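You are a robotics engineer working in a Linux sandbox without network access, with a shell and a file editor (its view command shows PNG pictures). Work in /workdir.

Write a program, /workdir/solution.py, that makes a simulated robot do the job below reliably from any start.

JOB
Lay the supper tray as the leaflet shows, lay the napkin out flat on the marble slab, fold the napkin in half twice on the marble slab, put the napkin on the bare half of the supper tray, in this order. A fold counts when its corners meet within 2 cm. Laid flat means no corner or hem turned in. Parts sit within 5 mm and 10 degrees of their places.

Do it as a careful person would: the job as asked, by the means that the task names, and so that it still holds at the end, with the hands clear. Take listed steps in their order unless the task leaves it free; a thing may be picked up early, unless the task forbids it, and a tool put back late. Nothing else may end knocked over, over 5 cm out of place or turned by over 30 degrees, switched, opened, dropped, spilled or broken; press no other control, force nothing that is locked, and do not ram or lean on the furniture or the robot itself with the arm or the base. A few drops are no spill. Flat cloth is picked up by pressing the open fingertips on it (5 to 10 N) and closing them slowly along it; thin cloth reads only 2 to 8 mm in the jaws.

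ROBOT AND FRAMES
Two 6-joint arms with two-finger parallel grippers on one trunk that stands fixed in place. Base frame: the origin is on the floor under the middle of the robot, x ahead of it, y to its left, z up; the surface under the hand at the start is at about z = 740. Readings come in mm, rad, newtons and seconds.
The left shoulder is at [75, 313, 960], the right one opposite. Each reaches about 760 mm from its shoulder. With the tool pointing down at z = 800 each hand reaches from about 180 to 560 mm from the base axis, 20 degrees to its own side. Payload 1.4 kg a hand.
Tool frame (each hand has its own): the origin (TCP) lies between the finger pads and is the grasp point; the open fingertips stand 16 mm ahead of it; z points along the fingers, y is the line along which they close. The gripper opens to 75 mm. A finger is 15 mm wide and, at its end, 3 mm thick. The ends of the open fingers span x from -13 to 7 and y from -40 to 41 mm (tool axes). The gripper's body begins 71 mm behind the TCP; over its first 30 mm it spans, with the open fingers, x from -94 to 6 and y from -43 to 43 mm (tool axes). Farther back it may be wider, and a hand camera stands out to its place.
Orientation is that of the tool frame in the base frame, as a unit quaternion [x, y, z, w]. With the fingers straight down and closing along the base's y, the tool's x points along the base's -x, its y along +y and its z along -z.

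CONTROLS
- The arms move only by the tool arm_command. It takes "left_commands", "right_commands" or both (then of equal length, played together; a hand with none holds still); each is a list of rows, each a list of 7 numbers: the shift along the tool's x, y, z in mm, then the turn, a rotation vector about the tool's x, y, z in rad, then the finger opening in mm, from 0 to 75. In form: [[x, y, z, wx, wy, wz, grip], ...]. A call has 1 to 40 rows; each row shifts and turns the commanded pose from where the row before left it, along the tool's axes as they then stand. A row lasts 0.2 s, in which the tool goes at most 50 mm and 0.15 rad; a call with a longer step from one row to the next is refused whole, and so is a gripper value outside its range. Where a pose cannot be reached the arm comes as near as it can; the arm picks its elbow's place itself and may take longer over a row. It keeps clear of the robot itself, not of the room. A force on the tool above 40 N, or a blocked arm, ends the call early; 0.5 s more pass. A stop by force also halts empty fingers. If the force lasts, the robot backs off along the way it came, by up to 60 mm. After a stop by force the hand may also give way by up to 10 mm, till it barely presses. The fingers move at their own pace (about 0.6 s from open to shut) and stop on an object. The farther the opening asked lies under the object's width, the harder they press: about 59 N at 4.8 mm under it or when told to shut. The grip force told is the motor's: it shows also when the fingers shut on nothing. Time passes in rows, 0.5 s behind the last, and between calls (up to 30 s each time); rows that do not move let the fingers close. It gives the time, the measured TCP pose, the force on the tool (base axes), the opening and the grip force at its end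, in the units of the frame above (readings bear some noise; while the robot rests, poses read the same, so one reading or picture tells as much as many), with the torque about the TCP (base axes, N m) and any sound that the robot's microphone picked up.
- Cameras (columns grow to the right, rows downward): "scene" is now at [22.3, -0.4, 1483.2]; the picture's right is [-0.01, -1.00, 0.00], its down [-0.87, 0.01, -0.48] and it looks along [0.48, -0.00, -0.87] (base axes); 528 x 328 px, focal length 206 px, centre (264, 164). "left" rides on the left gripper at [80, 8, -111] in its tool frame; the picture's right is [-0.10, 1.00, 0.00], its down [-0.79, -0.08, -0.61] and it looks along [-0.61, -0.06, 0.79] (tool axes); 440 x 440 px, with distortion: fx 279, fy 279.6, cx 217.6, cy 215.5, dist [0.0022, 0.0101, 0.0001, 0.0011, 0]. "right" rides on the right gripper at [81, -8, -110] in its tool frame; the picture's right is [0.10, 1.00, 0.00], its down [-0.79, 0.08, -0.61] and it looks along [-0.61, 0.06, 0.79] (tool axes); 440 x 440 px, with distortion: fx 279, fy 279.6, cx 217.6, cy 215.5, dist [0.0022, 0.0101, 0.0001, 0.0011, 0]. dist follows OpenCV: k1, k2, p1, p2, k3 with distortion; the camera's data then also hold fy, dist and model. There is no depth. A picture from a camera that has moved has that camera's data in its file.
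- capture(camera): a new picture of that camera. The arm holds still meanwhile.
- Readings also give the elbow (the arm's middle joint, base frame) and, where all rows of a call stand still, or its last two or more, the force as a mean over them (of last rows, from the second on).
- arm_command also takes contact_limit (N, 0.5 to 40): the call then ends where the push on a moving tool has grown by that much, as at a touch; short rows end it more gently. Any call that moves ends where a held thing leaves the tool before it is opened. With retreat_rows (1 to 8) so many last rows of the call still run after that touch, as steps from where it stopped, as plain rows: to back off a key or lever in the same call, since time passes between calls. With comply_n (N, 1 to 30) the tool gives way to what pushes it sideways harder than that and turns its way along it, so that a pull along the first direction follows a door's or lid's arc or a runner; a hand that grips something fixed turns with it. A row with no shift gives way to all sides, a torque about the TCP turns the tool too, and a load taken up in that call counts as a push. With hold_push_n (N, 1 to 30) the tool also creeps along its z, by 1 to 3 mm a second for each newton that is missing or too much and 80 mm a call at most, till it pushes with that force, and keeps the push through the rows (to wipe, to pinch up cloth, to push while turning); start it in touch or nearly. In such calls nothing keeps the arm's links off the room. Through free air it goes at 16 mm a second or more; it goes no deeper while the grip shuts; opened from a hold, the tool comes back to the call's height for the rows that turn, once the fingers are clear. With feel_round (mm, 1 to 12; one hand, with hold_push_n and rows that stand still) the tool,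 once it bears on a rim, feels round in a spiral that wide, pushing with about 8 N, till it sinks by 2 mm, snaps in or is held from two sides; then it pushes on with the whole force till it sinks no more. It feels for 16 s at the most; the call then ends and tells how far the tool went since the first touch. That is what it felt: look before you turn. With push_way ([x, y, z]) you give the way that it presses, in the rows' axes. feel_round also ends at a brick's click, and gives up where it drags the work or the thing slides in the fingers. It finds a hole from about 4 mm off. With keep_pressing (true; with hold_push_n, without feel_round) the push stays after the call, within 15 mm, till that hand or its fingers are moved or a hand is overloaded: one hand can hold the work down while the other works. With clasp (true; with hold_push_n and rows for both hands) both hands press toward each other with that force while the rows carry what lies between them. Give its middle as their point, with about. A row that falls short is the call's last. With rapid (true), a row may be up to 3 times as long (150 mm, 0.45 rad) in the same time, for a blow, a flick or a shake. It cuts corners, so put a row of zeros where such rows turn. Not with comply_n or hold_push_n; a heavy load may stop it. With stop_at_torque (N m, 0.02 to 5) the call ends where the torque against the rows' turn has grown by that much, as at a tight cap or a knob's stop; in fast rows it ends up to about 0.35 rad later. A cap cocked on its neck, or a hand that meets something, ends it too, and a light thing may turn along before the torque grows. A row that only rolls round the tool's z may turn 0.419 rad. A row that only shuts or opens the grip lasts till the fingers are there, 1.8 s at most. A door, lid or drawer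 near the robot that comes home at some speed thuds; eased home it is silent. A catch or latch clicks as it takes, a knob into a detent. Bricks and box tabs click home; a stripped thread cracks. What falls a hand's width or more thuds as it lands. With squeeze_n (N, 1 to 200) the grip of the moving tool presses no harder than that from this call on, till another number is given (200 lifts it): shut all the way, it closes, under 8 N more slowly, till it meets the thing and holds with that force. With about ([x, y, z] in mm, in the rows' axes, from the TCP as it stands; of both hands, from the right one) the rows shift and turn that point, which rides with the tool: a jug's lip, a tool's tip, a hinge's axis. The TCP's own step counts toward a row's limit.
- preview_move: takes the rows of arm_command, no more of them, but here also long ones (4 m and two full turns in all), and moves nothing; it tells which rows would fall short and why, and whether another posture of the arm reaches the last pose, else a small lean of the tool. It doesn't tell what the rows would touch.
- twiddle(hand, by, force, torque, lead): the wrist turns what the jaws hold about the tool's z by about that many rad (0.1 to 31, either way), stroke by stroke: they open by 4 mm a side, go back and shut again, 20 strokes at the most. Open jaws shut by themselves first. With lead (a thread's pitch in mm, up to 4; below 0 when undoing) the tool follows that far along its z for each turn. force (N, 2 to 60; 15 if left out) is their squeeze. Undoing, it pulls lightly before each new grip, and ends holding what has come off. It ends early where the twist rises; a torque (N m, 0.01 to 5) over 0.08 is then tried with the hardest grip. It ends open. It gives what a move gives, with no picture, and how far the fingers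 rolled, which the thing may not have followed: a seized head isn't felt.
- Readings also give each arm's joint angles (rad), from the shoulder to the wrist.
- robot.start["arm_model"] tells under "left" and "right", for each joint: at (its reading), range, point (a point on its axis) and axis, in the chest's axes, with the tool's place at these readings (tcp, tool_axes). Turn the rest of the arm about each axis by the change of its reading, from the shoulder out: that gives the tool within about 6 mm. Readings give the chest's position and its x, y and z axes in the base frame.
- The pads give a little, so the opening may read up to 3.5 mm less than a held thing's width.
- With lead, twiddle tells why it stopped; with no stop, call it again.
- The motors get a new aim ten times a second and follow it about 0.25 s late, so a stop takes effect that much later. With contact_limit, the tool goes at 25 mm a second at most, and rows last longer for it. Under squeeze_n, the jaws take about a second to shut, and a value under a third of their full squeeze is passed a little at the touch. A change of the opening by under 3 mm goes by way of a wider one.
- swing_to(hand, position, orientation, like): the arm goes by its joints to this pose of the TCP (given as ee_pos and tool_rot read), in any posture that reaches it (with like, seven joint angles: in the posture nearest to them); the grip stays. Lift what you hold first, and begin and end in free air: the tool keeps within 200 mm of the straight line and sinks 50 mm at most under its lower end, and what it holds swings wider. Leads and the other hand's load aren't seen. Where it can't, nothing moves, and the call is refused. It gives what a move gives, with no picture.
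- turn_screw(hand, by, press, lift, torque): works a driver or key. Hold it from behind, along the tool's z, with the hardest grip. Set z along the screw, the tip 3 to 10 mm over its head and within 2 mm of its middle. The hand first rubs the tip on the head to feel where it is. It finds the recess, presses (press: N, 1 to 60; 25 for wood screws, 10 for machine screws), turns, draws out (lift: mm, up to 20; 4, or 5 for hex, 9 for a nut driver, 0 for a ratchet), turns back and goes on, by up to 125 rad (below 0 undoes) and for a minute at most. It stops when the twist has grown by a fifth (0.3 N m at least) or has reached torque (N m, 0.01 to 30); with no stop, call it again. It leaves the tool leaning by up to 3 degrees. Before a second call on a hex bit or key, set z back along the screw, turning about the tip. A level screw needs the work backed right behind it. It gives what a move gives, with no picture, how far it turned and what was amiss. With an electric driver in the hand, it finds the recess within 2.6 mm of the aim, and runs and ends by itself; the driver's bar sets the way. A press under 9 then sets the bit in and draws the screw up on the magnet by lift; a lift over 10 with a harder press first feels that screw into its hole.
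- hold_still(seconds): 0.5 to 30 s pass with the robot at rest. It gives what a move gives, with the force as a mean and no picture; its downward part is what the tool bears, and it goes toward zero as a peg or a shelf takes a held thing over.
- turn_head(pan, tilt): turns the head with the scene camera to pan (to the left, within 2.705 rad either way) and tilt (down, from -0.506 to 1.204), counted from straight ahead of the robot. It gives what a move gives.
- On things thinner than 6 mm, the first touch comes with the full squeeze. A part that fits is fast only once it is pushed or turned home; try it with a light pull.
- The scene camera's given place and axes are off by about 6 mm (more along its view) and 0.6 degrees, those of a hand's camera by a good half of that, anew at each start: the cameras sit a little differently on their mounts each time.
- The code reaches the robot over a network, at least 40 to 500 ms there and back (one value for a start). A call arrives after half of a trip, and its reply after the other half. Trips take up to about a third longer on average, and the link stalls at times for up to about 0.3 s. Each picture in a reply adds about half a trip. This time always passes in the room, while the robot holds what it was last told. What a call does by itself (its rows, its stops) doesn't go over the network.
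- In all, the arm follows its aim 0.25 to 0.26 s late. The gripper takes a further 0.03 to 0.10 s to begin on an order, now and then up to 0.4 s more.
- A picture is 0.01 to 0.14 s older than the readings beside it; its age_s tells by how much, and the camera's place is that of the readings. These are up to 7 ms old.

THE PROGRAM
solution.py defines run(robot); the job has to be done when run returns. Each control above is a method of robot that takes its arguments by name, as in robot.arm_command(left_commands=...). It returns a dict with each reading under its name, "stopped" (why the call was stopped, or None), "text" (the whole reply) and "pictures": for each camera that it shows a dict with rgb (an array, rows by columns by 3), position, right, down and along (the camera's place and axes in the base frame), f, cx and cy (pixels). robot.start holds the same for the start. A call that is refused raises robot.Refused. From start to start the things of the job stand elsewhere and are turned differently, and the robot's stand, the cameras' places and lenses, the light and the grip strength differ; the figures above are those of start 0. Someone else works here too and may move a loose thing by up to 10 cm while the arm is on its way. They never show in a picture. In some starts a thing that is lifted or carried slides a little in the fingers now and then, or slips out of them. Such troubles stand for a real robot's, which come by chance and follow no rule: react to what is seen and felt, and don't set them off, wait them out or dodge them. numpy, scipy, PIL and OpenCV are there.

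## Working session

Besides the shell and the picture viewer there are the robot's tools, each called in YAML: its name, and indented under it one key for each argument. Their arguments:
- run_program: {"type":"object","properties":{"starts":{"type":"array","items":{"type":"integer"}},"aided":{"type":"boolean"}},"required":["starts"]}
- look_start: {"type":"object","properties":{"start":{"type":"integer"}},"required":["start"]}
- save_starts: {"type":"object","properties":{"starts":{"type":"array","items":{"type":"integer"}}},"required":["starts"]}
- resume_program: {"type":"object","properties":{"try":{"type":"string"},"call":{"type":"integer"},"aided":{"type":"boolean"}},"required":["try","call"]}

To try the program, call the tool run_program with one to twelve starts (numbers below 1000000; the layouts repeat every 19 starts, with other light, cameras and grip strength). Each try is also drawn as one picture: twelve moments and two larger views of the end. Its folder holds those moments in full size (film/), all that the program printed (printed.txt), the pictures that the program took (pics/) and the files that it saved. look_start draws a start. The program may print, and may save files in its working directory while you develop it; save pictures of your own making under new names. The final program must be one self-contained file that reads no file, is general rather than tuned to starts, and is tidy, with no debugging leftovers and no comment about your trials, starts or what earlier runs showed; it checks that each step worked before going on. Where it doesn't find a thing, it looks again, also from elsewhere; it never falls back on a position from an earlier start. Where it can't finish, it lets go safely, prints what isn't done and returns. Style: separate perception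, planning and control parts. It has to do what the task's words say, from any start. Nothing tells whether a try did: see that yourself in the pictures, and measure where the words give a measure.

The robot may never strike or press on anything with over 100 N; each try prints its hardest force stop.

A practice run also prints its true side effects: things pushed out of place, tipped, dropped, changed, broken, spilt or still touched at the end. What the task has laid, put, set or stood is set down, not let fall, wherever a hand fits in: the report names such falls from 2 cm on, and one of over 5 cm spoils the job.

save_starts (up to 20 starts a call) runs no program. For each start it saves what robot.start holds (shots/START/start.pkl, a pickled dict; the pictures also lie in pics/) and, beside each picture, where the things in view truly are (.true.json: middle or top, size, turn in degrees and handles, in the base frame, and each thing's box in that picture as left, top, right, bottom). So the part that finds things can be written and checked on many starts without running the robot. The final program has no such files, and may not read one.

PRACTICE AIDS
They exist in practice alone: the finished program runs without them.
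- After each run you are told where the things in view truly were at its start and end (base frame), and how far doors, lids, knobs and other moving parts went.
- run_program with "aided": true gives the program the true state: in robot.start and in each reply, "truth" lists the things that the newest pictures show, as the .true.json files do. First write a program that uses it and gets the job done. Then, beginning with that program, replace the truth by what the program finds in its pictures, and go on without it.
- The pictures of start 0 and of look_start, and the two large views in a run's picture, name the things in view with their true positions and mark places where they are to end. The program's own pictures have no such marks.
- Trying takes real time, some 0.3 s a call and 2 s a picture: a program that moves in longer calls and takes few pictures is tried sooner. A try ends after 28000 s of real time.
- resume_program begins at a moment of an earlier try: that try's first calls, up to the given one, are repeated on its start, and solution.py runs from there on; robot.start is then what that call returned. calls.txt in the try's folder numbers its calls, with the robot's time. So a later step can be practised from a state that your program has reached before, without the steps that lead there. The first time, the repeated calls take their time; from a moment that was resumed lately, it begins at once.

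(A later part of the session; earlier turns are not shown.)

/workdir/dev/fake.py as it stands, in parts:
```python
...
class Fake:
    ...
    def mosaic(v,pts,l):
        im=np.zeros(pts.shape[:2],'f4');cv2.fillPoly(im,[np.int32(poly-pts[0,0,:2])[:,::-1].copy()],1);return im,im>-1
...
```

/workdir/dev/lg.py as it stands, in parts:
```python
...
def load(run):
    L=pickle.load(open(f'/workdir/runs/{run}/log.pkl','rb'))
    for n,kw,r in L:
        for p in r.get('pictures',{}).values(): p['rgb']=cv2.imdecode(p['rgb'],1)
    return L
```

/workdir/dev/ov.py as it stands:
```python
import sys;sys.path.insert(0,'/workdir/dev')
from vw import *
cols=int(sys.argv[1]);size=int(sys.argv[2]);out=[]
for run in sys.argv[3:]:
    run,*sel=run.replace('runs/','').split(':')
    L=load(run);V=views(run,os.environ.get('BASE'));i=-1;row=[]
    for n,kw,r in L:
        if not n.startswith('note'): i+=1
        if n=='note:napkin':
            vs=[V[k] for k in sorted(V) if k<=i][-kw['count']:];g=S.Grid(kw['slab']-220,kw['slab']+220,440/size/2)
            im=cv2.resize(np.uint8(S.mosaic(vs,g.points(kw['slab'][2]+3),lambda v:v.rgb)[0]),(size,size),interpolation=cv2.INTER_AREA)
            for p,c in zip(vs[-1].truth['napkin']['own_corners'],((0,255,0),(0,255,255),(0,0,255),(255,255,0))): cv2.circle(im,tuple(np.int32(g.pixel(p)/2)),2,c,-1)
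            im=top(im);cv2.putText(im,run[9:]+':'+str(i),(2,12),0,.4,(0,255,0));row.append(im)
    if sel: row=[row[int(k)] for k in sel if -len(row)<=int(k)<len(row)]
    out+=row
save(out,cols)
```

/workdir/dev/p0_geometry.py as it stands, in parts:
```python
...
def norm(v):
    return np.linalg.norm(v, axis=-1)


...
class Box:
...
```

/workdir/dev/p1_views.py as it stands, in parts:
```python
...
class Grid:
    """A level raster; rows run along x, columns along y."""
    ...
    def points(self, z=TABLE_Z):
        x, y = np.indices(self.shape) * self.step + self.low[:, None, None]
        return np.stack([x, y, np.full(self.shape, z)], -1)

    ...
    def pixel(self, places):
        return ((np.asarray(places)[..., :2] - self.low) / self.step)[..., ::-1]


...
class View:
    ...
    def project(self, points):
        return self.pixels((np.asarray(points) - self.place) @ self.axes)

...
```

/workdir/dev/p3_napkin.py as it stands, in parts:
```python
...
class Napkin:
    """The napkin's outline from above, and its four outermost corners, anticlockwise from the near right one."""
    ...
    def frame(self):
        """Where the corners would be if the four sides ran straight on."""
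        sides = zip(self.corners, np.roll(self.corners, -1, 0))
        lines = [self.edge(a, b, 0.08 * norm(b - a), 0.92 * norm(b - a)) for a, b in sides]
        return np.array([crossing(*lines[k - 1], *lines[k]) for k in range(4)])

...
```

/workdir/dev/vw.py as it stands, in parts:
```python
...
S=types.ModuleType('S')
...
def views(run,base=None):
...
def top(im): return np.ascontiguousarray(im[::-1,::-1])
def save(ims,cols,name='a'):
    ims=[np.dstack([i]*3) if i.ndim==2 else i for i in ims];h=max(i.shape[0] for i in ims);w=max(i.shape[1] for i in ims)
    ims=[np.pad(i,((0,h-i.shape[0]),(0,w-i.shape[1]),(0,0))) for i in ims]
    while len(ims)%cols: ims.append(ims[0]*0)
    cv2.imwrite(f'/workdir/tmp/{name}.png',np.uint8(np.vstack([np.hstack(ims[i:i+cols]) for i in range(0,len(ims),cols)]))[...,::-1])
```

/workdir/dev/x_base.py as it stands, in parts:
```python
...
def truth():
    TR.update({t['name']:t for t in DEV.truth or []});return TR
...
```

```bash
cd /workdir && for s in 2 3 7 8 10; do echo == $s; cut -c1-190 runs/024_start$s/out.txt | grep -v '^  \|^Trace'; done; python3 dev/ov.py 5 300 024_start2:0:5 024_start7:0:5 024_start8:0:5 024_start10:0:5
```

```text
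== 2
37 cal 0.19431490955187694 1669
37 variant 2
42 LOOK 0.29 [183  80 222 170] [15  4  3 24 17  9 22 17] [353 391   1 363 266   1 297 211   1 220 359   1] 0.32 800.0
48 pinch [(3.0, -36, 0)] [367 387] [363 381  11 373 277   1 296 205   1 221 360   1] 0.31 797.0
54 LOOK 0.4 [199 106 231 207] [20  3  0 17  5 13 24 11] [473 432   1 459 317   1 363 202  11 307 386   3] 0.41 790.0
63 pinch [(6.8, 86, -15), (2.0, 96, 31)] [327 382 371 230] [473 432   1 454 316   1 379 209  32 332 393  17] 0.39 789.0
71 landed [263 412  12 -13  89 269 170  15   7  67] [526 453   3 544 166   1 270 150  21 266 419  19] 0.87 771.0
80 LOOK 0.93 [281 286 284 269] [ 1  3 12  1  3  5  6  2] [525 452   3 544 166   1 257 153  11 256 418   1] 0.93 755.0
89 pinch [(1.9, 2, 9), (1.7, -32, -4)] [523 203 266 188] [522 447   2 537 195   2 270 180  27 253 416   1] 0.89 767.0
92 landed [261 420   8 -14  89 271 166  18  12  52] [515 436   1 266 425   8 271 147  31 526 160  15] 0.89 771.0
101 LOOK 0.96 [292 285 274 289] [ 6  7 16 17  3  5  2  4] [517 429   1 243 424  15 235 139   1 515 152  15] 0.97 755.0
109 pinch [(1.9, -28, 14), (0.0, -17, -14)] [508 183 246 170] [529 414   1 253 420  15 242 142   1 510 162  16] 0.88 756.0
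109 TROUBLE the fingers closed on nothing
110 landed [506 181   2  -1 -28] [529 414   1 252 420  15 245 134   1 510 162  16] 0.89 756.0
118 LOOK 0.9 [283 259 275 289] [ 7  2 17  8  4  7  2  4] [529 414   1 252 420  15 245 134   1 515 149  15] 0.92 755.0
127 pinch [(1.6, -65, 28), (0.0, -10, -15)] [506 157 254 151] [529 415   1 252 420  15 243 132   1 508 144  18] 0.92 758.0
127 TROUBLE the fingers closed on nothing
128 landed [502 159   3   1 -65] [529 415   1 252 420  15 243 132   1 508 144  18] 0.92 758.0
<run_path>.Trouble: the napkin doesn't lie flat

== 3
37 cal 0.19736293635209243 1395
37 variant 0
42 LOOK 0.3 [208  75 213 186] [39  5  0 12 15  8 22 27] [403 391   1 413 266   1 347 211   1 270 359   1] 0.32 800.0
48 pinch [(3.6, -38, 0)] [424 383] [414 383  19 419 274   1 346 206   1 269 359   1] 0.31 796.0
54 LOOK 0.39 [204 107 235 208] [22  4  1 15 11 10 14  7] [459 418  10 459 304   1 363 190   2 293 371   1] 0.42 789.0
63 pinch [(1.6, 96, -10), (2.0, 105, 34)] [313 361 380 214] [460 417   1 455 303   1 383 205   8 309 389  10] 0.41 789.0
71 landed [264 416  11 -10  90 268 168  17   6  74] [521 440   1 524 154   1 267 161  13 263 443  10] 0.89 769.0
80 LOOK 0.95 [275 284 286 288] [ 7  6 19 12  6  4  2  2] [520 440   1 524 154   1 243 165   2 252 443   1] 0.95 755.0
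89 pinch [(2.0, 0, 4), (1.6, -47, -4)] [509 185 263 187] [518 432   1 514 184   3 263 182  13 252 442   1] 0.89 766.0
92 landed [264 417  10 -12  90 270 172  16  12  45] [507 431   9 266 423  10 276 156  31 526 158  12] 0.87 771.0
101 LOOK 0.97 [285 288 277 290] [1 9 8 9 2 3 4 4] [505 424   9 236 411  17 233 129   8 516 149  11] 0.96 757.0
110 pinch [(1.6, 87, 0), (2.4, 91, 5)] [251 401 256 142] [501 422   8 252 403  36 258 137  20 510 145  12] 0.87 776.0
111 landed [480 419  13  -4  87 494 157   7  10  92] [506 422   2 481 419  38 488 148  14 524 151  11] 0.46 778.0
122 LOOK 0.45 [132 289 133 285] [ 1  4 11  9  5  3  9  2] [505 421   9 444 412  28 481 143  24 529 144   8] 0.46 772.0
128 pinch [(2.8, 26, 0)] [509 167] [505 420   8 445 408  28 480 152  27 511 167  17] 0.43 768.0
129 landed [487 405  14  -3  26] [484 450   9 440 419  31 461 405  40 493 407  29] 0.23 780.0
136 LOOK 0.22 [136 147 136 137] [ 3  3 12 10  2 10 11  3] [484 450   9 435 422  26 449 438  17 507 404  41] 0.23 781.0
142 pinch [(3.2, 20, 0)] [479 328] [495 451   8 446 428  27 465 441  15 541 365   8] 0.21 769.0
144 landed [340 -55  23   1   0] [401  70  15 341  63  33 378  59  13 411 -43  19] 0.22 782.0
153 LOOK 0.21 [108 146 136 160] [ 5  2 16 14  7  8  4 13] [400  70  16 342  63  33 380  59  11 411 -43  21] 0.24 782.0
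== 7
37 cal 0.25485223972380266 1708
37 variant 3
42 LOOK 0.29 [183  67 225 177] [16  4  1 30 19  8 22 19] [353 341   1 363 216   1 296 161   1 219 309   1] 0.32 800.0
49 pinch [(2.8, -37, 0)] [366 325] [368 314   1 367 223   1 296 158   1 219 310   1] 0.32 797.0
55 LOOK 0.38 [195 131 227 195] [24  2 14 11  8  9 12 11] [465 370   1 441 260   1 332 161  11 295 333   9] 0.41 790.0
64 pinch [(2.6, 84, -20), (1.6, 112, 24)] [320 312 345 183] [465 372   1 438 259   1 346 177  20 324 328  20] 0.38 789.0
72 landed [263 351  13 -11  90 267 133  10   5  90] [498 420   1 542 139   1 269 128  20 265 364  24] 0.82 771.0
81 LOOK 0.84 [288 239 274 254] [ 6  3  7  6  3  3 23  2] [498 420   1 542 139   1 252 121  12 246 372   5] 0.87 768.0
90 pinch [(1.8, 5, 14), (2.0, 45, 9)] [524 170 264 149] [509 411   1 531 154   1 256 129  20 251 361   6] 0.77 766.0
93 landed [260 376   8  -9  90 271 109   8   5 135] [511 391   7 275 376   4 286  93  15 499 109  17] 0.86 760.0
102 LOOK 0.94 [287 282 273 284] [ 0 13  3 14  3  7  4  2] [510 391   7 244 371  25 235  91  12 500 108  17] 0.94 765.0
111 pinch [(2.0, 7, 9), (1.9, 59, 14)] [493 136 241 121] [514 383   8 248 365  25 236 100  14 484 135  18] 0.88 765.0
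115 landed [260 377   8  -8  90 269 107   5   3 135] [508 378   1 467 133   1 281  93  11 261 369  27] 0.83 770.0
124 LOOK 0.85 [246 282 257 285] [ 4 23  6  2 10  4  2  2] [507 364   1 450 123   1 256 101   1 261 372  15] 0.85 759.0
127 TROUBLE no free path
<run_path>.Trouble: the napkin doesn't lie flat

== 8
37 cal 0.30679667761441415 1881
37 variant 10
42 LOOK 0.28 [191  62 212 192] [32  0  2 23 14  4 17 19] [353 191   1 363  66   1 297  11   1 220 159   1] 0.32 800.0
48 pinch [(4.0, -39, 0)] [368 179] [365 178  20 370  76   1 296   5   1 223 162   1] 0.31 797.0
54 LOOK 0.4 [191 108 241 217] [17  1  1 29  3 14 17 16] [472 229  13 446 125   1 367  -1  11 310 180   9] 0.43 791.0
63 pinch [(1.7, 89, -20), (1.7, 122, 9)] [326 165 376  25] [471 229  11 442 124   1 380  12  12 328 175  16] 0.41 790.0
69 landed [263 200  13  -5  90 270  -6  12   9  90] [465 239   1 548  -2   1 273 -18  17 265 209  19] 0.79 773.0
78 LOOK 0.82 [285 229 279 257] [ 7  1 14  4  2  3 10  2] [465 239   1 548  -2   1 257 -22  10 246 209   8] 0.84 773.0
87 pinch [(0.0, -7, 14), (1.7, -21, -4)] [526  28 270   1] [466 239   1 547  -7   1 261  -3  20 247 192   8] 0.81 771.0
87 TROUBLE the fingers closed on nothing
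88 landed [271   0   7  -1 -21] [466 239   1 547  -8   1 261  -3  20 247 192   8] 0.81 771.0
96 LOOK 0.81 [283 231 281 249] [ 9  0 16  4  2  3 10  2] [466 239   1 547  -8   1 259 -30   6 246 193   8] 0.83 771.0
105 pinch [(1.5, -14, 14), (1.7, -17, -4)] [527  20 273  -2] [473 237   1 537 -10   1 267  -8  20 248 188   8] 0.78 770.0
108 landed [270 223  11 -10  75 269 -30   9  14  75] [516 266  16 291 225  25 269 -47  22 531  -5  20] 0.88 765.0
117 LOOK 0.92 [288 284 285 265] [ 3  9 13 32  3 14 11 12] [516 266  16 300 181   4 254 -43   1 530  -5  20] 0.94 760.0
126 pinch [(1.7, -25, 14), (5.7, -2, -9)] [524  16 263 -12] [519 252  16 307 164   5 258 -29   5 519 -14   8] 0.81 763.0
129 landed [271 226  11  -9  60 273 -33  11  12  82] [524 252   1 539 -37   7 284 -49   1 295 235   6] 0.88 756.0
134 quiet an arm was stopped on its way
<run_path>.Trouble: the napkin doesn't lie flat

== 10
37 cal 0.25996826033694753 1984
37 variant 6
42 LOOK 0.29 [213  80 205 186] [47  0  7  8 22  6 17 35] [353 291   1 363 166   1 297 111   1 220 259   1] 0.32 800.0
48 pinch [(4.2, -44, 0)] [377 270] [359 281  19 369 171   1 297 107   1 220 259   1] 0.31 798.0
54 LOOK 0.41 [193 115 236 224] [14  4  9 28  3 12 15 15] [445 328  16 447 218   0 356  98  11 297 284  10] 0.44 790.0
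63 pinch [(1.9, 89, -20), (1.6, 120, 9)] [315 271 366 118] [447 330  17 443 217   1 368 115  24 315 290  13] 0.42 789.0
69 landed [261 301  13  -9  90 268  84   5   5  90] [510 375   1 526  90   1 270  80  17 258 324   1] 0.81 769.0
78 LOOK 0.85 [268 285 281 249] [ 8  2 26  5  3 14 15  6] [510 375   1 526  90   1 250  79   9 254 318   1] 0.88 759.0
87 pinch [(1.9, 2, 3), (0.0, -47, -4)] [501 119 263 108] [508 371   1 520 118   3 246  85  13 254 317   0] 0.86 758.0
87 TROUBLE the fingers closed on nothing
88 landed [496 119   1   0   2] [508 371   1 520 118   4 246  77  14 254 317   0] 0.87 758.0
98 LOOK 0.88 [289 276 279 260] [13  2 22  6  7 15 10  5] [509 371   1 525  99   4 246  77  14 254 317   0] 0.89 758.0
107 pinch [(1.9, 5, 4), (1.6, -47, -4)] [507 124 251 106] [507 368   1 515 126   9 259  95  29 253 317   1] 0.85 769.0
110 landed [260 326   9  -9  90 272  69  14  14  45] [506 337  13 261 333  19 277  68  38 503  62  13] 0.82 778.0
119 LOOK 0.93 [285 284 274 284] [ 5 15 12 17  3 10  6  5] [506 336  13 230 333  17 226  50   1 499  61  13] 0.94 761.0
128 pinch [(1.9, 43, 0), (1.9, 0, -14)] [490  86 233  72] [502 331  14 228 322  16 223  65  13 483  83  16] 0.9 767.0
131 landed [260 324   9 -11 120 268  66   4  12  82] [447 366   1 446 103  13 269  44   4 264 317  28] 0.72 771.0
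<run_path>.Trouble: the napkin doesn't lie flat
```

View /workdir/tmp/a.png

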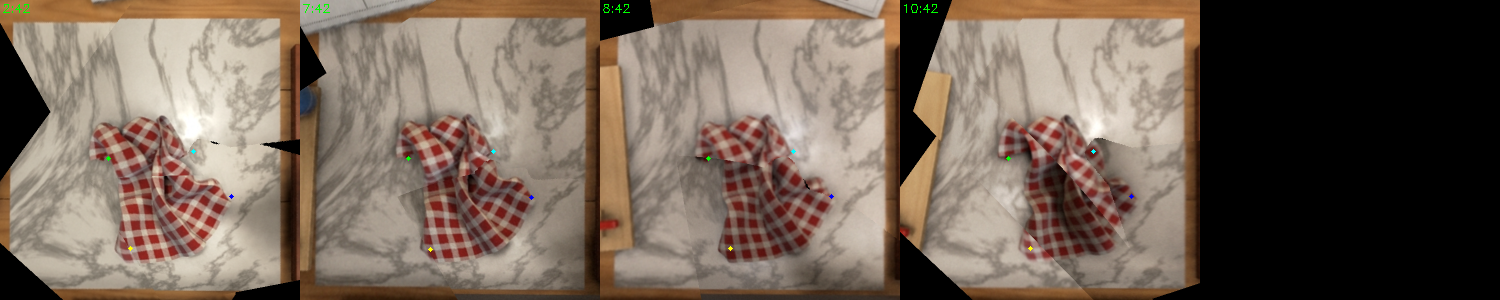

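```bash
cd /workdir && cat dev/ov.py dev/vw.py dev/pv.py dev/lg.py mont.py
```

```text
import sys;sys.path.insert(0,'/workdir/dev')
from vw import *
cols=int(sys.argv[1]);size=int(sys.argv[2]);out=[]
for run in sys.argv[3:]:
    run,*sel=run.replace('runs/','').split(':')
    L=load(run);V=views(run,os.environ.get('BASE'));i=-1;row=[]
    for n,kw,r in L:
        if not n.startswith('note'): i+=1
        if n=='note:napkin':
            vs=[V[k] for k in sorted(V) if k<=i][-kw['count']:];g=S.Grid(kw['slab']-220,kw['slab']+220,440/size/2)
            im=cv2.resize(np.uint8(S.mosaic(vs,g.points(kw['slab'][2]+3),lambda v:v.rgb)[0]),(size,size),interpolation=cv2.INTER_AREA)
            for p,c in zip(vs[-1].truth['napkin']['own_corners'],((0,255,0),(0,255,255),(0,0,255),(255,255,0))): cv2.circle(im,tuple(np.int32(g.pixel(p)/2)),2,c,-1)
            im=top(im);cv2.putText(im,run[9:]+':'+str(i),(2,12),0,.4,(0,255,0));row.append(im)
    if sel: row=[row[int(k)] for k in sel if -len(row)<=int(k)<len(row)]
    out+=row
save(out,cols)
# offline: calibrated Views of a run
import sys,pickle,importlib,types;sys.path.insert(0,'/workdir/dev')
from lg import *
import glob,os
S=types.ModuleType('S')
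exec(compile(''.join(open(f).read() for f in sorted(glob.glob('/workdir/dev/p[0-9]*.py'))),'S','exec'),S.__dict__)
def views(run,base=None):
    L=load(run);B=load(base) if base else L
    M={s:S.ArmModel(B[0][2],s) for s in('left','right')};er=[kw for n,kw,r in B if n=='note:models'][-1]
    for s in M: M[s].errors=er[s]['errors']
    V={};i=-1;T={}
    for n,kw,r in L:
        if n.startswith('note'): continue
        i+=1;T={**T,**{t['name']:t for t in r.get('truth') or []}}
        if n=='capture' and kw['camera']!='scene':
            s=kw['camera'];v=V[i]=S.View(r['pictures'][s],M[s],np.array(last[s+'_joint angles'])[S.JOINTS],last[s+'_opening']);v.truth=T
        elif 'left_joint angles' in r: last=r
    return V
def top(im): return np.ascontiguousarray(im[::-1,::-1])
def save(ims,cols,name='a'):
    ims=[np.dstack([i]*3) if i.ndim==2 else i for i in ims];h=max(i.shape[0] for i in ims);w=max(i.shape[1] for i in ims)
    ims=[np.pad(i,((0,h-i.shape[0]),(0,w-i.shape[1]),(0,0))) for i in ims]
    while len(ims)%cols: ims.append(ims[0]*0)
    cv2.imwrite(f'/workdir/tmp/{name}.png',np.uint8(np.vstack([np.hstack(ims[i:i+cols]) for i in range(0,len(ims),cols)]))[...,::-1])
# pv.py RUN cols size first last : hand pictures of a run -> tmp/a.png
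import sys;sys.path.insert(0,'/workdir/dev')
from lg import *
run,cols,size=sys.argv[1],int(sys.argv[2]),int(sys.argv[3])
c=[l for l in load(run) if not l[0].startswith('note')]
sel=[]
for a in sys.argv[4:]:
    lo,hi=(a.split('-')*2)[:2];sel+=range(int(lo),min(int(hi)+1,len(c)))
out=[]
for i in sel or range(1,len(c)):
    if c[i][0]=='capture':
        p=cv2.resize(list(c[i][2]['pictures'].values())[0]['rgb'][:370,35:405],(size,size),interpolation=cv2.INTER_AREA);cv2.putText(p,str(i),(3,14),0,.5,(0,255,0));out.append(p)
while len(out)%cols: out.append(out[0]*0)
cv2.imwrite('/workdir/tmp/a.png',np.vstack([np.hstack(out[i:i+cols]) for i in range(0,len(out),cols)])[...,::-1])
import pickle,cv2,numpy as np
np.set_printoptions(precision=2,suppress=True,linewidth=170)
def load(run):
    L=pickle.load(open(f'/workdir/runs/{run}/log.pkl','rb'))
    for n,kw,r in L:
        for p in r.get('pictures',{}).values(): p['rgb']=cv2.imdecode(p['rgb'],1)
    return L
#!/usr/bin/env python3
import sys,cv2,numpy as np,os
# usage: mont.py cols scale files...
cols=int(sys.argv[1]);sc=float(sys.argv[2]);ims=[]
for f in sys.argv[3:]:
    im=cv2.imread(f); im=cv2.resize(im,None,fx=sc,fy=sc,interpolation=cv2.INTER_AREA if sc<1 else cv2.INTER_CUBIC)
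    cv2.putText(im,os.path.basename(f)[:-4],(3,im.shape[0]-5),0,0.45,(0,255,0),1); ims.append(im)
h=max(i.shape[0] for i in ims);w=max(i.shape[1] for i in ims)
out=np.zeros((h*((len(ims)+cols-1)//cols),w*min(cols,len(ims)),3),np.uint8)
for k,i in enumerate(ims): out[k//cols*h:k//cols*h+i.shape[0],k%cols*w:k%cols*w+i.shape[1]]=i
cv2.imwrite('/workdir/tmp/a.png',out)
```

```bash
cd /workdir && python3 dev/ov.py 6 300 024_start{2,3,7,8,10,13,14,17,21,22,27,29}:1:2:3
```

```text
(no output)
```

View /workdir/tmp/a.png

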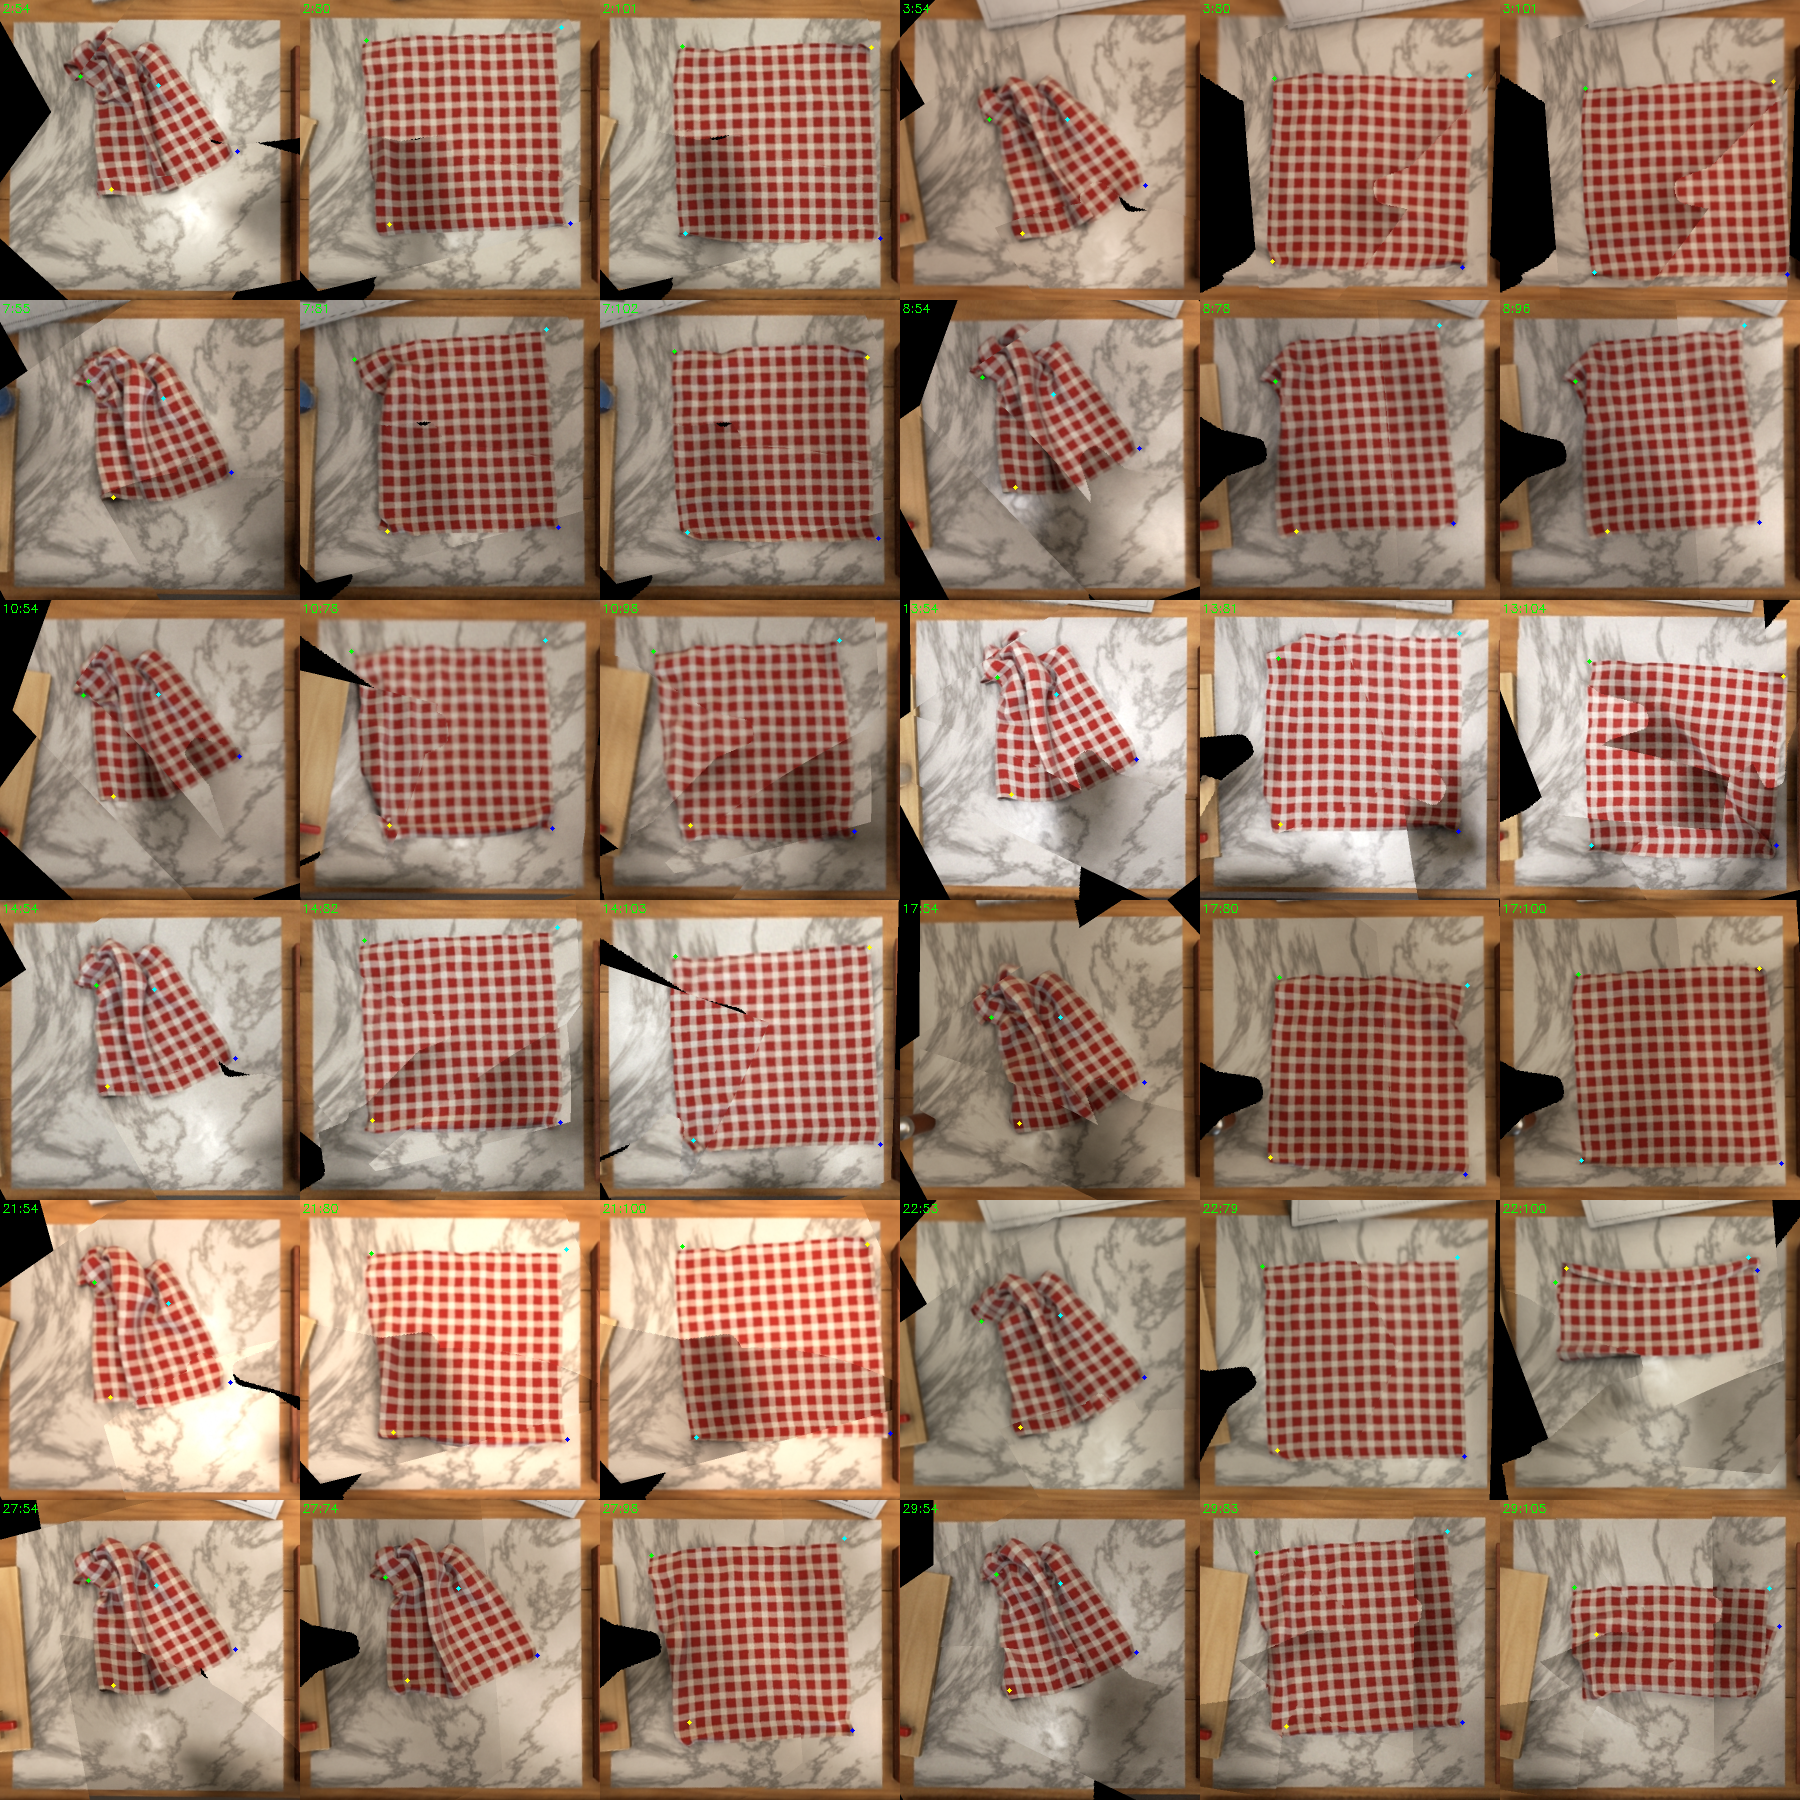

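```bash
cd /workdir && cat > dev/oz.py <<'E'
# oz.py size RUN:k ... : four corner zooms of a look with outline, frame and true corners
import sys;sys.path.insert(0,'/workdir/dev')
from vw import *
size=int(sys.argv[1]);out=[]
for run in sys.argv[2:]:
    run,*sel=run.split(':');L=load(run);V=views(run,os.environ.get('BASE'));i=-1;row=[]
    for n,kw,r in L:
        if not n.startswith('note'): i+=1
        if n=='note:napkin': row.append((i,kw))
    for k in sel:
        i,kw=row[int(k)];vs=[V[k] for k in sorted(V) if k<=i][-kw['count']:]
        N=S.Napkin(vs,kw['slab'],S.Box(kw['slab']-[15,330,-12],[170,115,12]));T=np.array(vs[-1].truth['napkin']['own_corners'])
        for j in (2,1,3,0):
            c=N.frame()[j];g=S.Grid(c-45,c+45,90/size)
            im=np.ascontiguousarray(np.uint8(S.mosaic(vs,g.points(743),lambda v:v.rgb)[0]))
            cv2.polylines(im,[np.int32(g.pixel(N.outline))],True,(0,255,0))
            for p in T: cv2.circle(im,tuple(np.int32(g.pixel(p))),3,(0,0,255),-1)
            im=top(im);t=T[S.norm(T-c).argmin()];cv2.putText(im,f'{run[9:]}:{i} {["NR","FR","FL","NL"][j]} z{t[2]-740:.0f}',(2,12),0,.4,(0,255,0));out.append(im)
save(out,8)
E
python3 dev/oz.py 210 024_start2:2:3 024_start3:2:3 024_start17:2:3 024_start21:2:3 024_start22:2 024_start14:3
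```

```text
(no output)
```

View /workdir/tmp/a.png

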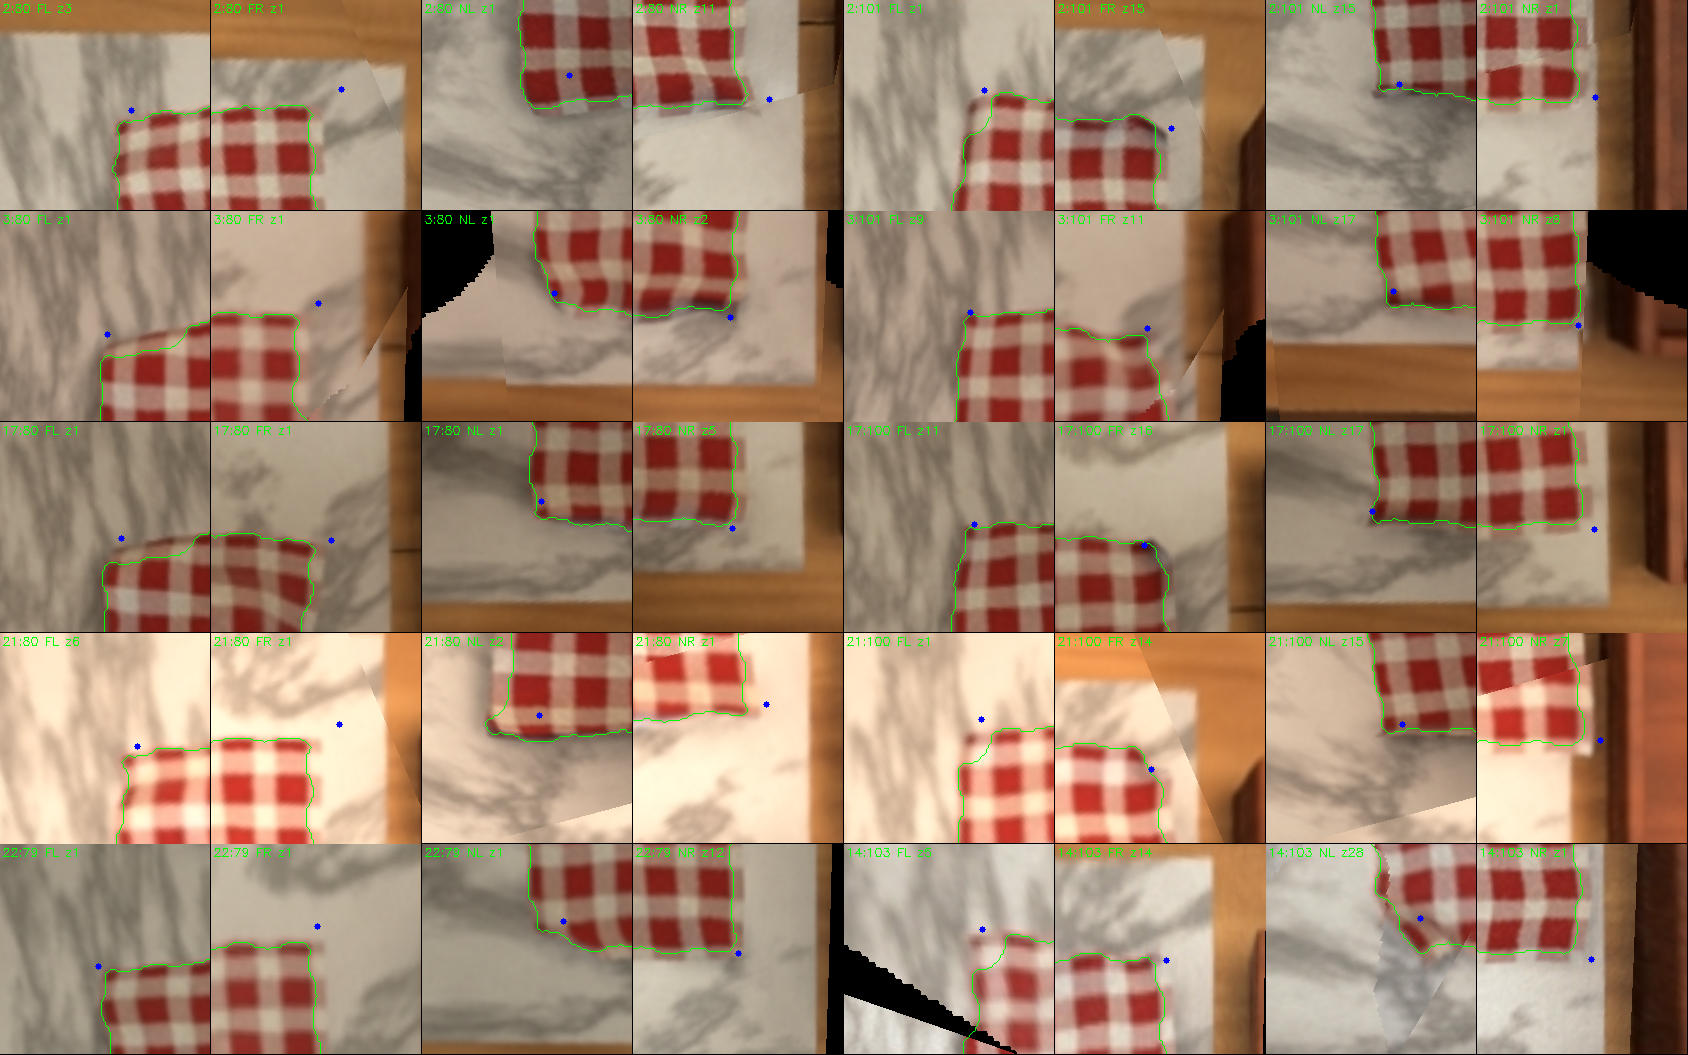

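```bash
cd /workdir && for s in 17 22 29; do echo == $s; cut -c1-170 runs/024_start$s/out.txt | grep -v '^  \|^Trace' | tail -n +6; done; python3 dev/ov.py 6 300 024_start{3,17,22,29}:-3:-2:-1; cp tmp/a.png tmp/b.png; python3 dev/pv.py 024_start17 6 300 99-140
```

```text
== 17
63 pinch [(1.5, 95, -20), (1.9, 130, 14)] [322 208 381  73] [461 271   1 459 163   1 386  51  11 323 241  21] 0.41 793.0
71 landed [270 262  20  -7  90 270  30  14  11  90] [521 283   1 510   8   1 260  11  13 272 295  32] 0.85 780.0
80 LOOK 0.93 [282 270 281 289] [ 4  7 14  7  9  6  2  2] [521 283   1 510   8   1 233  11   5 257 296   1] 0.93 757.0
89 pinch [(2.3, -17, 19), (1.5, -27, -15)] [501  40 247  34] [503 281   1 514  34   3 233  28  18 238 264   1] 0.84 764.0
91 landed [270 271  11  -4  82 269  20  13   7  60] [526 286  11 274 283  14 251   3  16 535  21  16] 0.89 774.0
100 LOOK 0.97 [293 281 279 286] [4 8 7 3 2 3 2 2] [525 285  11 253 281  17 248 -13   1 534  20  16] 0.96 757.0
109 pinch [(1.9, 3, 0), (1.9, 5, 0)] [389 264 394  26] [523 285  11 271 286  19 265  -9   3 523  20  16] 0.86 772.0
110 landed [343 269  10  -3   3 340  23   6   7   5] [475 281   9 370 258   0 442   0   2 467  13  17] 0.49 774.0
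119 LOOK 0.52 [159 286 158 266] [ 6 11 10  8  4  3  6  3] [440 282   9 348 249   2 414  -4   3 444  13  15] 0.52 774.0
125 pinch [(2.3, 1, 0)] [412  27] [441 277   9 350 248   1 408  26  30 445  27  13] 0.48 774.0
126 landed [405 261  16  -1   1] [442 294   9 349 248   4 403 259  43 439 259  25] 0.26 785.0
133 LOOK 0.26 [165 140 154 136] [ 7  9  4 14  7  2  8  4] [442 294   9 349 248   4 400 286  16 434 291   6] 0.26 778.0
139 pinch [(1.5, 7, 0)] [375 169] [452 298  10 355 251  10 420 283   5 442 295   6] 0.25 773.0
140 landed [ 340 -203   24    3    3] [426 -71  19 375 -58   9 399 -95  11 416 -75  17] 0.26 782.0
147 LOOK 0.24 [140 153 143 149] [ 5 11 19  6 14  7 21 10] [425 -78  19 374 -65   9 400 -98  10 415 -80  15] 0.27 782.0
== 22
62 pinch [(1.6, 97, -10), (1.3, 100, 34)] [319 360 385 213] [457 431   1 462 315   1 388 209  19 315 387   6] 0.4 793.0
70 landed [262 414  10 -12  90 269 171  18   8  67] [537 458   1 551 173   1 270 167  26 261 434   0] 0.95 766.0
79 LOOK 0.96 [281 277 287 287] [ 3  3  7 10  2  5  2  2] [537 458   1 551 173   1 259 162  12 267 436   1] 0.96 752.0
88 pinch [(1.9, 92, 0), (1.9, 89, 10)] [277 438 283 178] [512 469   1 538 182   1 288 165  24 277 442  13] 0.88 768.0
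89 landed [517 449  14  -3  92 518 185  17  10  99] [516 468   1 539 183   1 515 169  23 518 451  17] 0.44 771.0
100 LOOK 0.44 [129 285 122 292] [8 2 3 3 2 8 4 5] [514 468   1 550 185   1 532 172   9 535 452   2] 0.45 756.0
106 pinch [(1.8, 1, 4)] [520 198] [515 454   1 547 187   1 534 193   8 539 431   2] 0.42 766.0
107 landed [511 437  17  -1   1] [515 454   1 584 282   1 527 433  22 548 428  12] 0.31 783.0
114 LOOK 0.28 [185 243 142 105] [ 2 33 14  2 16 15  9  4] [515 454   0 588 291   1 514 470  21 549 428  12] 0.32 781.0
120 pinch [(2.2, -38, 0)] [498 310] [517 451   1 590 305   7 521 459  22 549 425  12] 0.28 778.0
122 landed [337 -56  24   0   0] [345 104   9 433 -39  18 357  99  37 382  89  22] 0.28 794.0
129 LOOK 0.27 [188 223 120 127] [ 4 34  9  3 13 17 10  6] [346 104   9 435 -43  19 356 100  37 382  89  22] 0.32 789.0
== 29
63 pinch [(2.0, 96, -20), (1.7, 120, 10)] [322 268 371 126] [475 312   1 457 213   1 380 117  25 324 282   1] 0.39 792.0
72 landed [263 316  13 -11  90 270  71  10   9  90] [516 361   1 541  80   1 272  61  21 262 316   6] 0.85 766.0
83 LOOK 0.91 [283 278 275 277] [ 8  2 10  9  2  5 11  3] [508 367   1 539  87   1 258  65  13 253 323   1] 0.91 759.0
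92 pinch [(2.2, 24, 0), (2.0, 5, 3)] [381 322 392 101] [492 376   1 530  91   1 263  64  11 260 324   1] 0.84 768.0
94 landed [339 310   9  -4  24 343  75  14   0   5] [455 354   1 481  67   1 427  50   1 390 314  13] 0.49 772.0
105 LOOK 0.52 [164 296 155 255] [ 9  4 20  3 12  7 11  9] [456 341   1 455  55   1 400  40   1 388 308  14] 0.52 762.0
111 pinch [(2.2, -2, 0)] [441  84] [460 337   1 453  84   2 400  40   1 390 306  15] 0.5 762.0
112 landed [446 329  15   0  -2] [459 347   1 459 328  17 452  89  20 389 310  13] 0.36 779.0
119 LOOK 0.34 [121 291 187 160] [ 0  5 35  5  4 18 15  5] [459 346   1 459 329  11 450  87  20 389 310  13] 0.36 779.0
125 pinch [(2.2, -50, 0)] [393 141] [459 340   1 457 321  11 455  94  22 390 306  14] 0.35 786.0
127 landed [ 288 -152   22    4    2] [ 332   66    1  332   43   20  370 -138   16  285   25   20] 0.35 796.0
134 LOOK 0.37 [131 288 204 149] [ 4  3 53  3  6 31 28  5] [ 332   66    1  333   43   20  359 -198   29  285   25   20] 0.38 788.0
```

View /workdir/tmp/b.png

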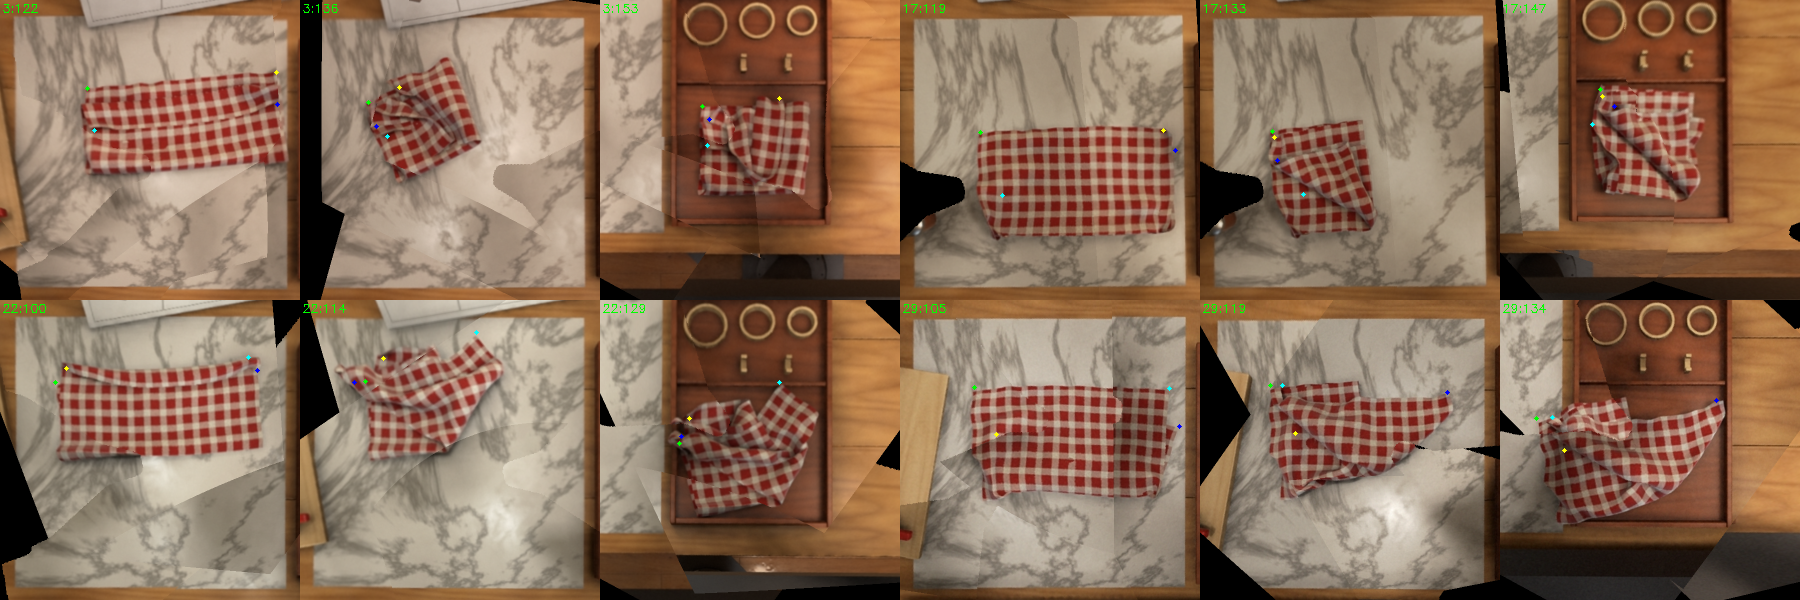

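View /workdir/tmp/a.png

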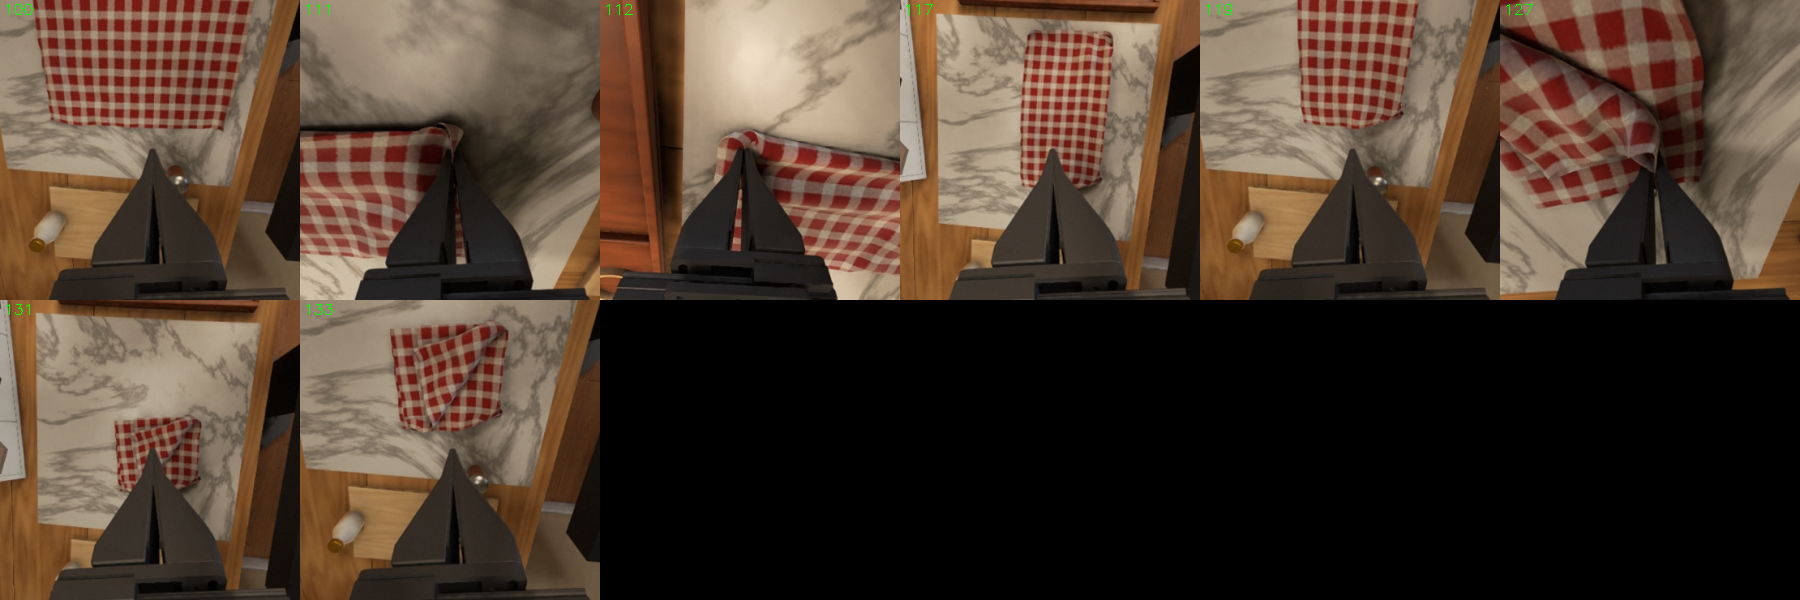

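```bash
cd /workdir
cat > tmp/g.py <<'E'
import sys;sys.path.insert(0,'/workdir/dev')
from vw import *
out=[]
for s in (2,3,17,21,22,14):
    V=views(f'024_start{s}')
    for k,v in V.items():
        if k>60 and k<115 and .4<v.opening<9:
            im=cv2.resize(v.rgb[110:310,110:330],None,fx=1.35,fy=1.35,interpolation=cv2.INTER_CUBIC)
            for p,c in zip(v.truth['napkin']['own_corners'],((0,255,0),(0,255,255),(0,0,255),(255,255,0))): cv2.circle(im,tuple(np.int32((v.project(np.array(p))-110)*1.35)),2,c,-1)
            cv2.putText(im,f'{s}:{k} {v.model.side}',(2,12),0,.45,(0,255,0));out.append(im)
save(out[:24],6)
E
python3 tmp/g.py; which gcc g++ cc clang; python3 -c "import mujoco" ; pip list 2>/dev/null | tail -20
```

```text
which: no gcc in (/usr/local/sbin:/usr/local/bin:/usr/sbin:/usr/bin:/sbin:/bin)
which: no g++ in (/usr/local/sbin:/usr/local/bin:/usr/sbin:/usr/bin:/sbin:/bin)
which: no cc in (/usr/local/sbin:/usr/local/bin:/usr/sbin:/usr/bin:/sbin:/bin)
which: no clang in (/usr/local/sbin:/usr/local/bin:/usr/sbin:/usr/bin:/sbin:/bin)
```

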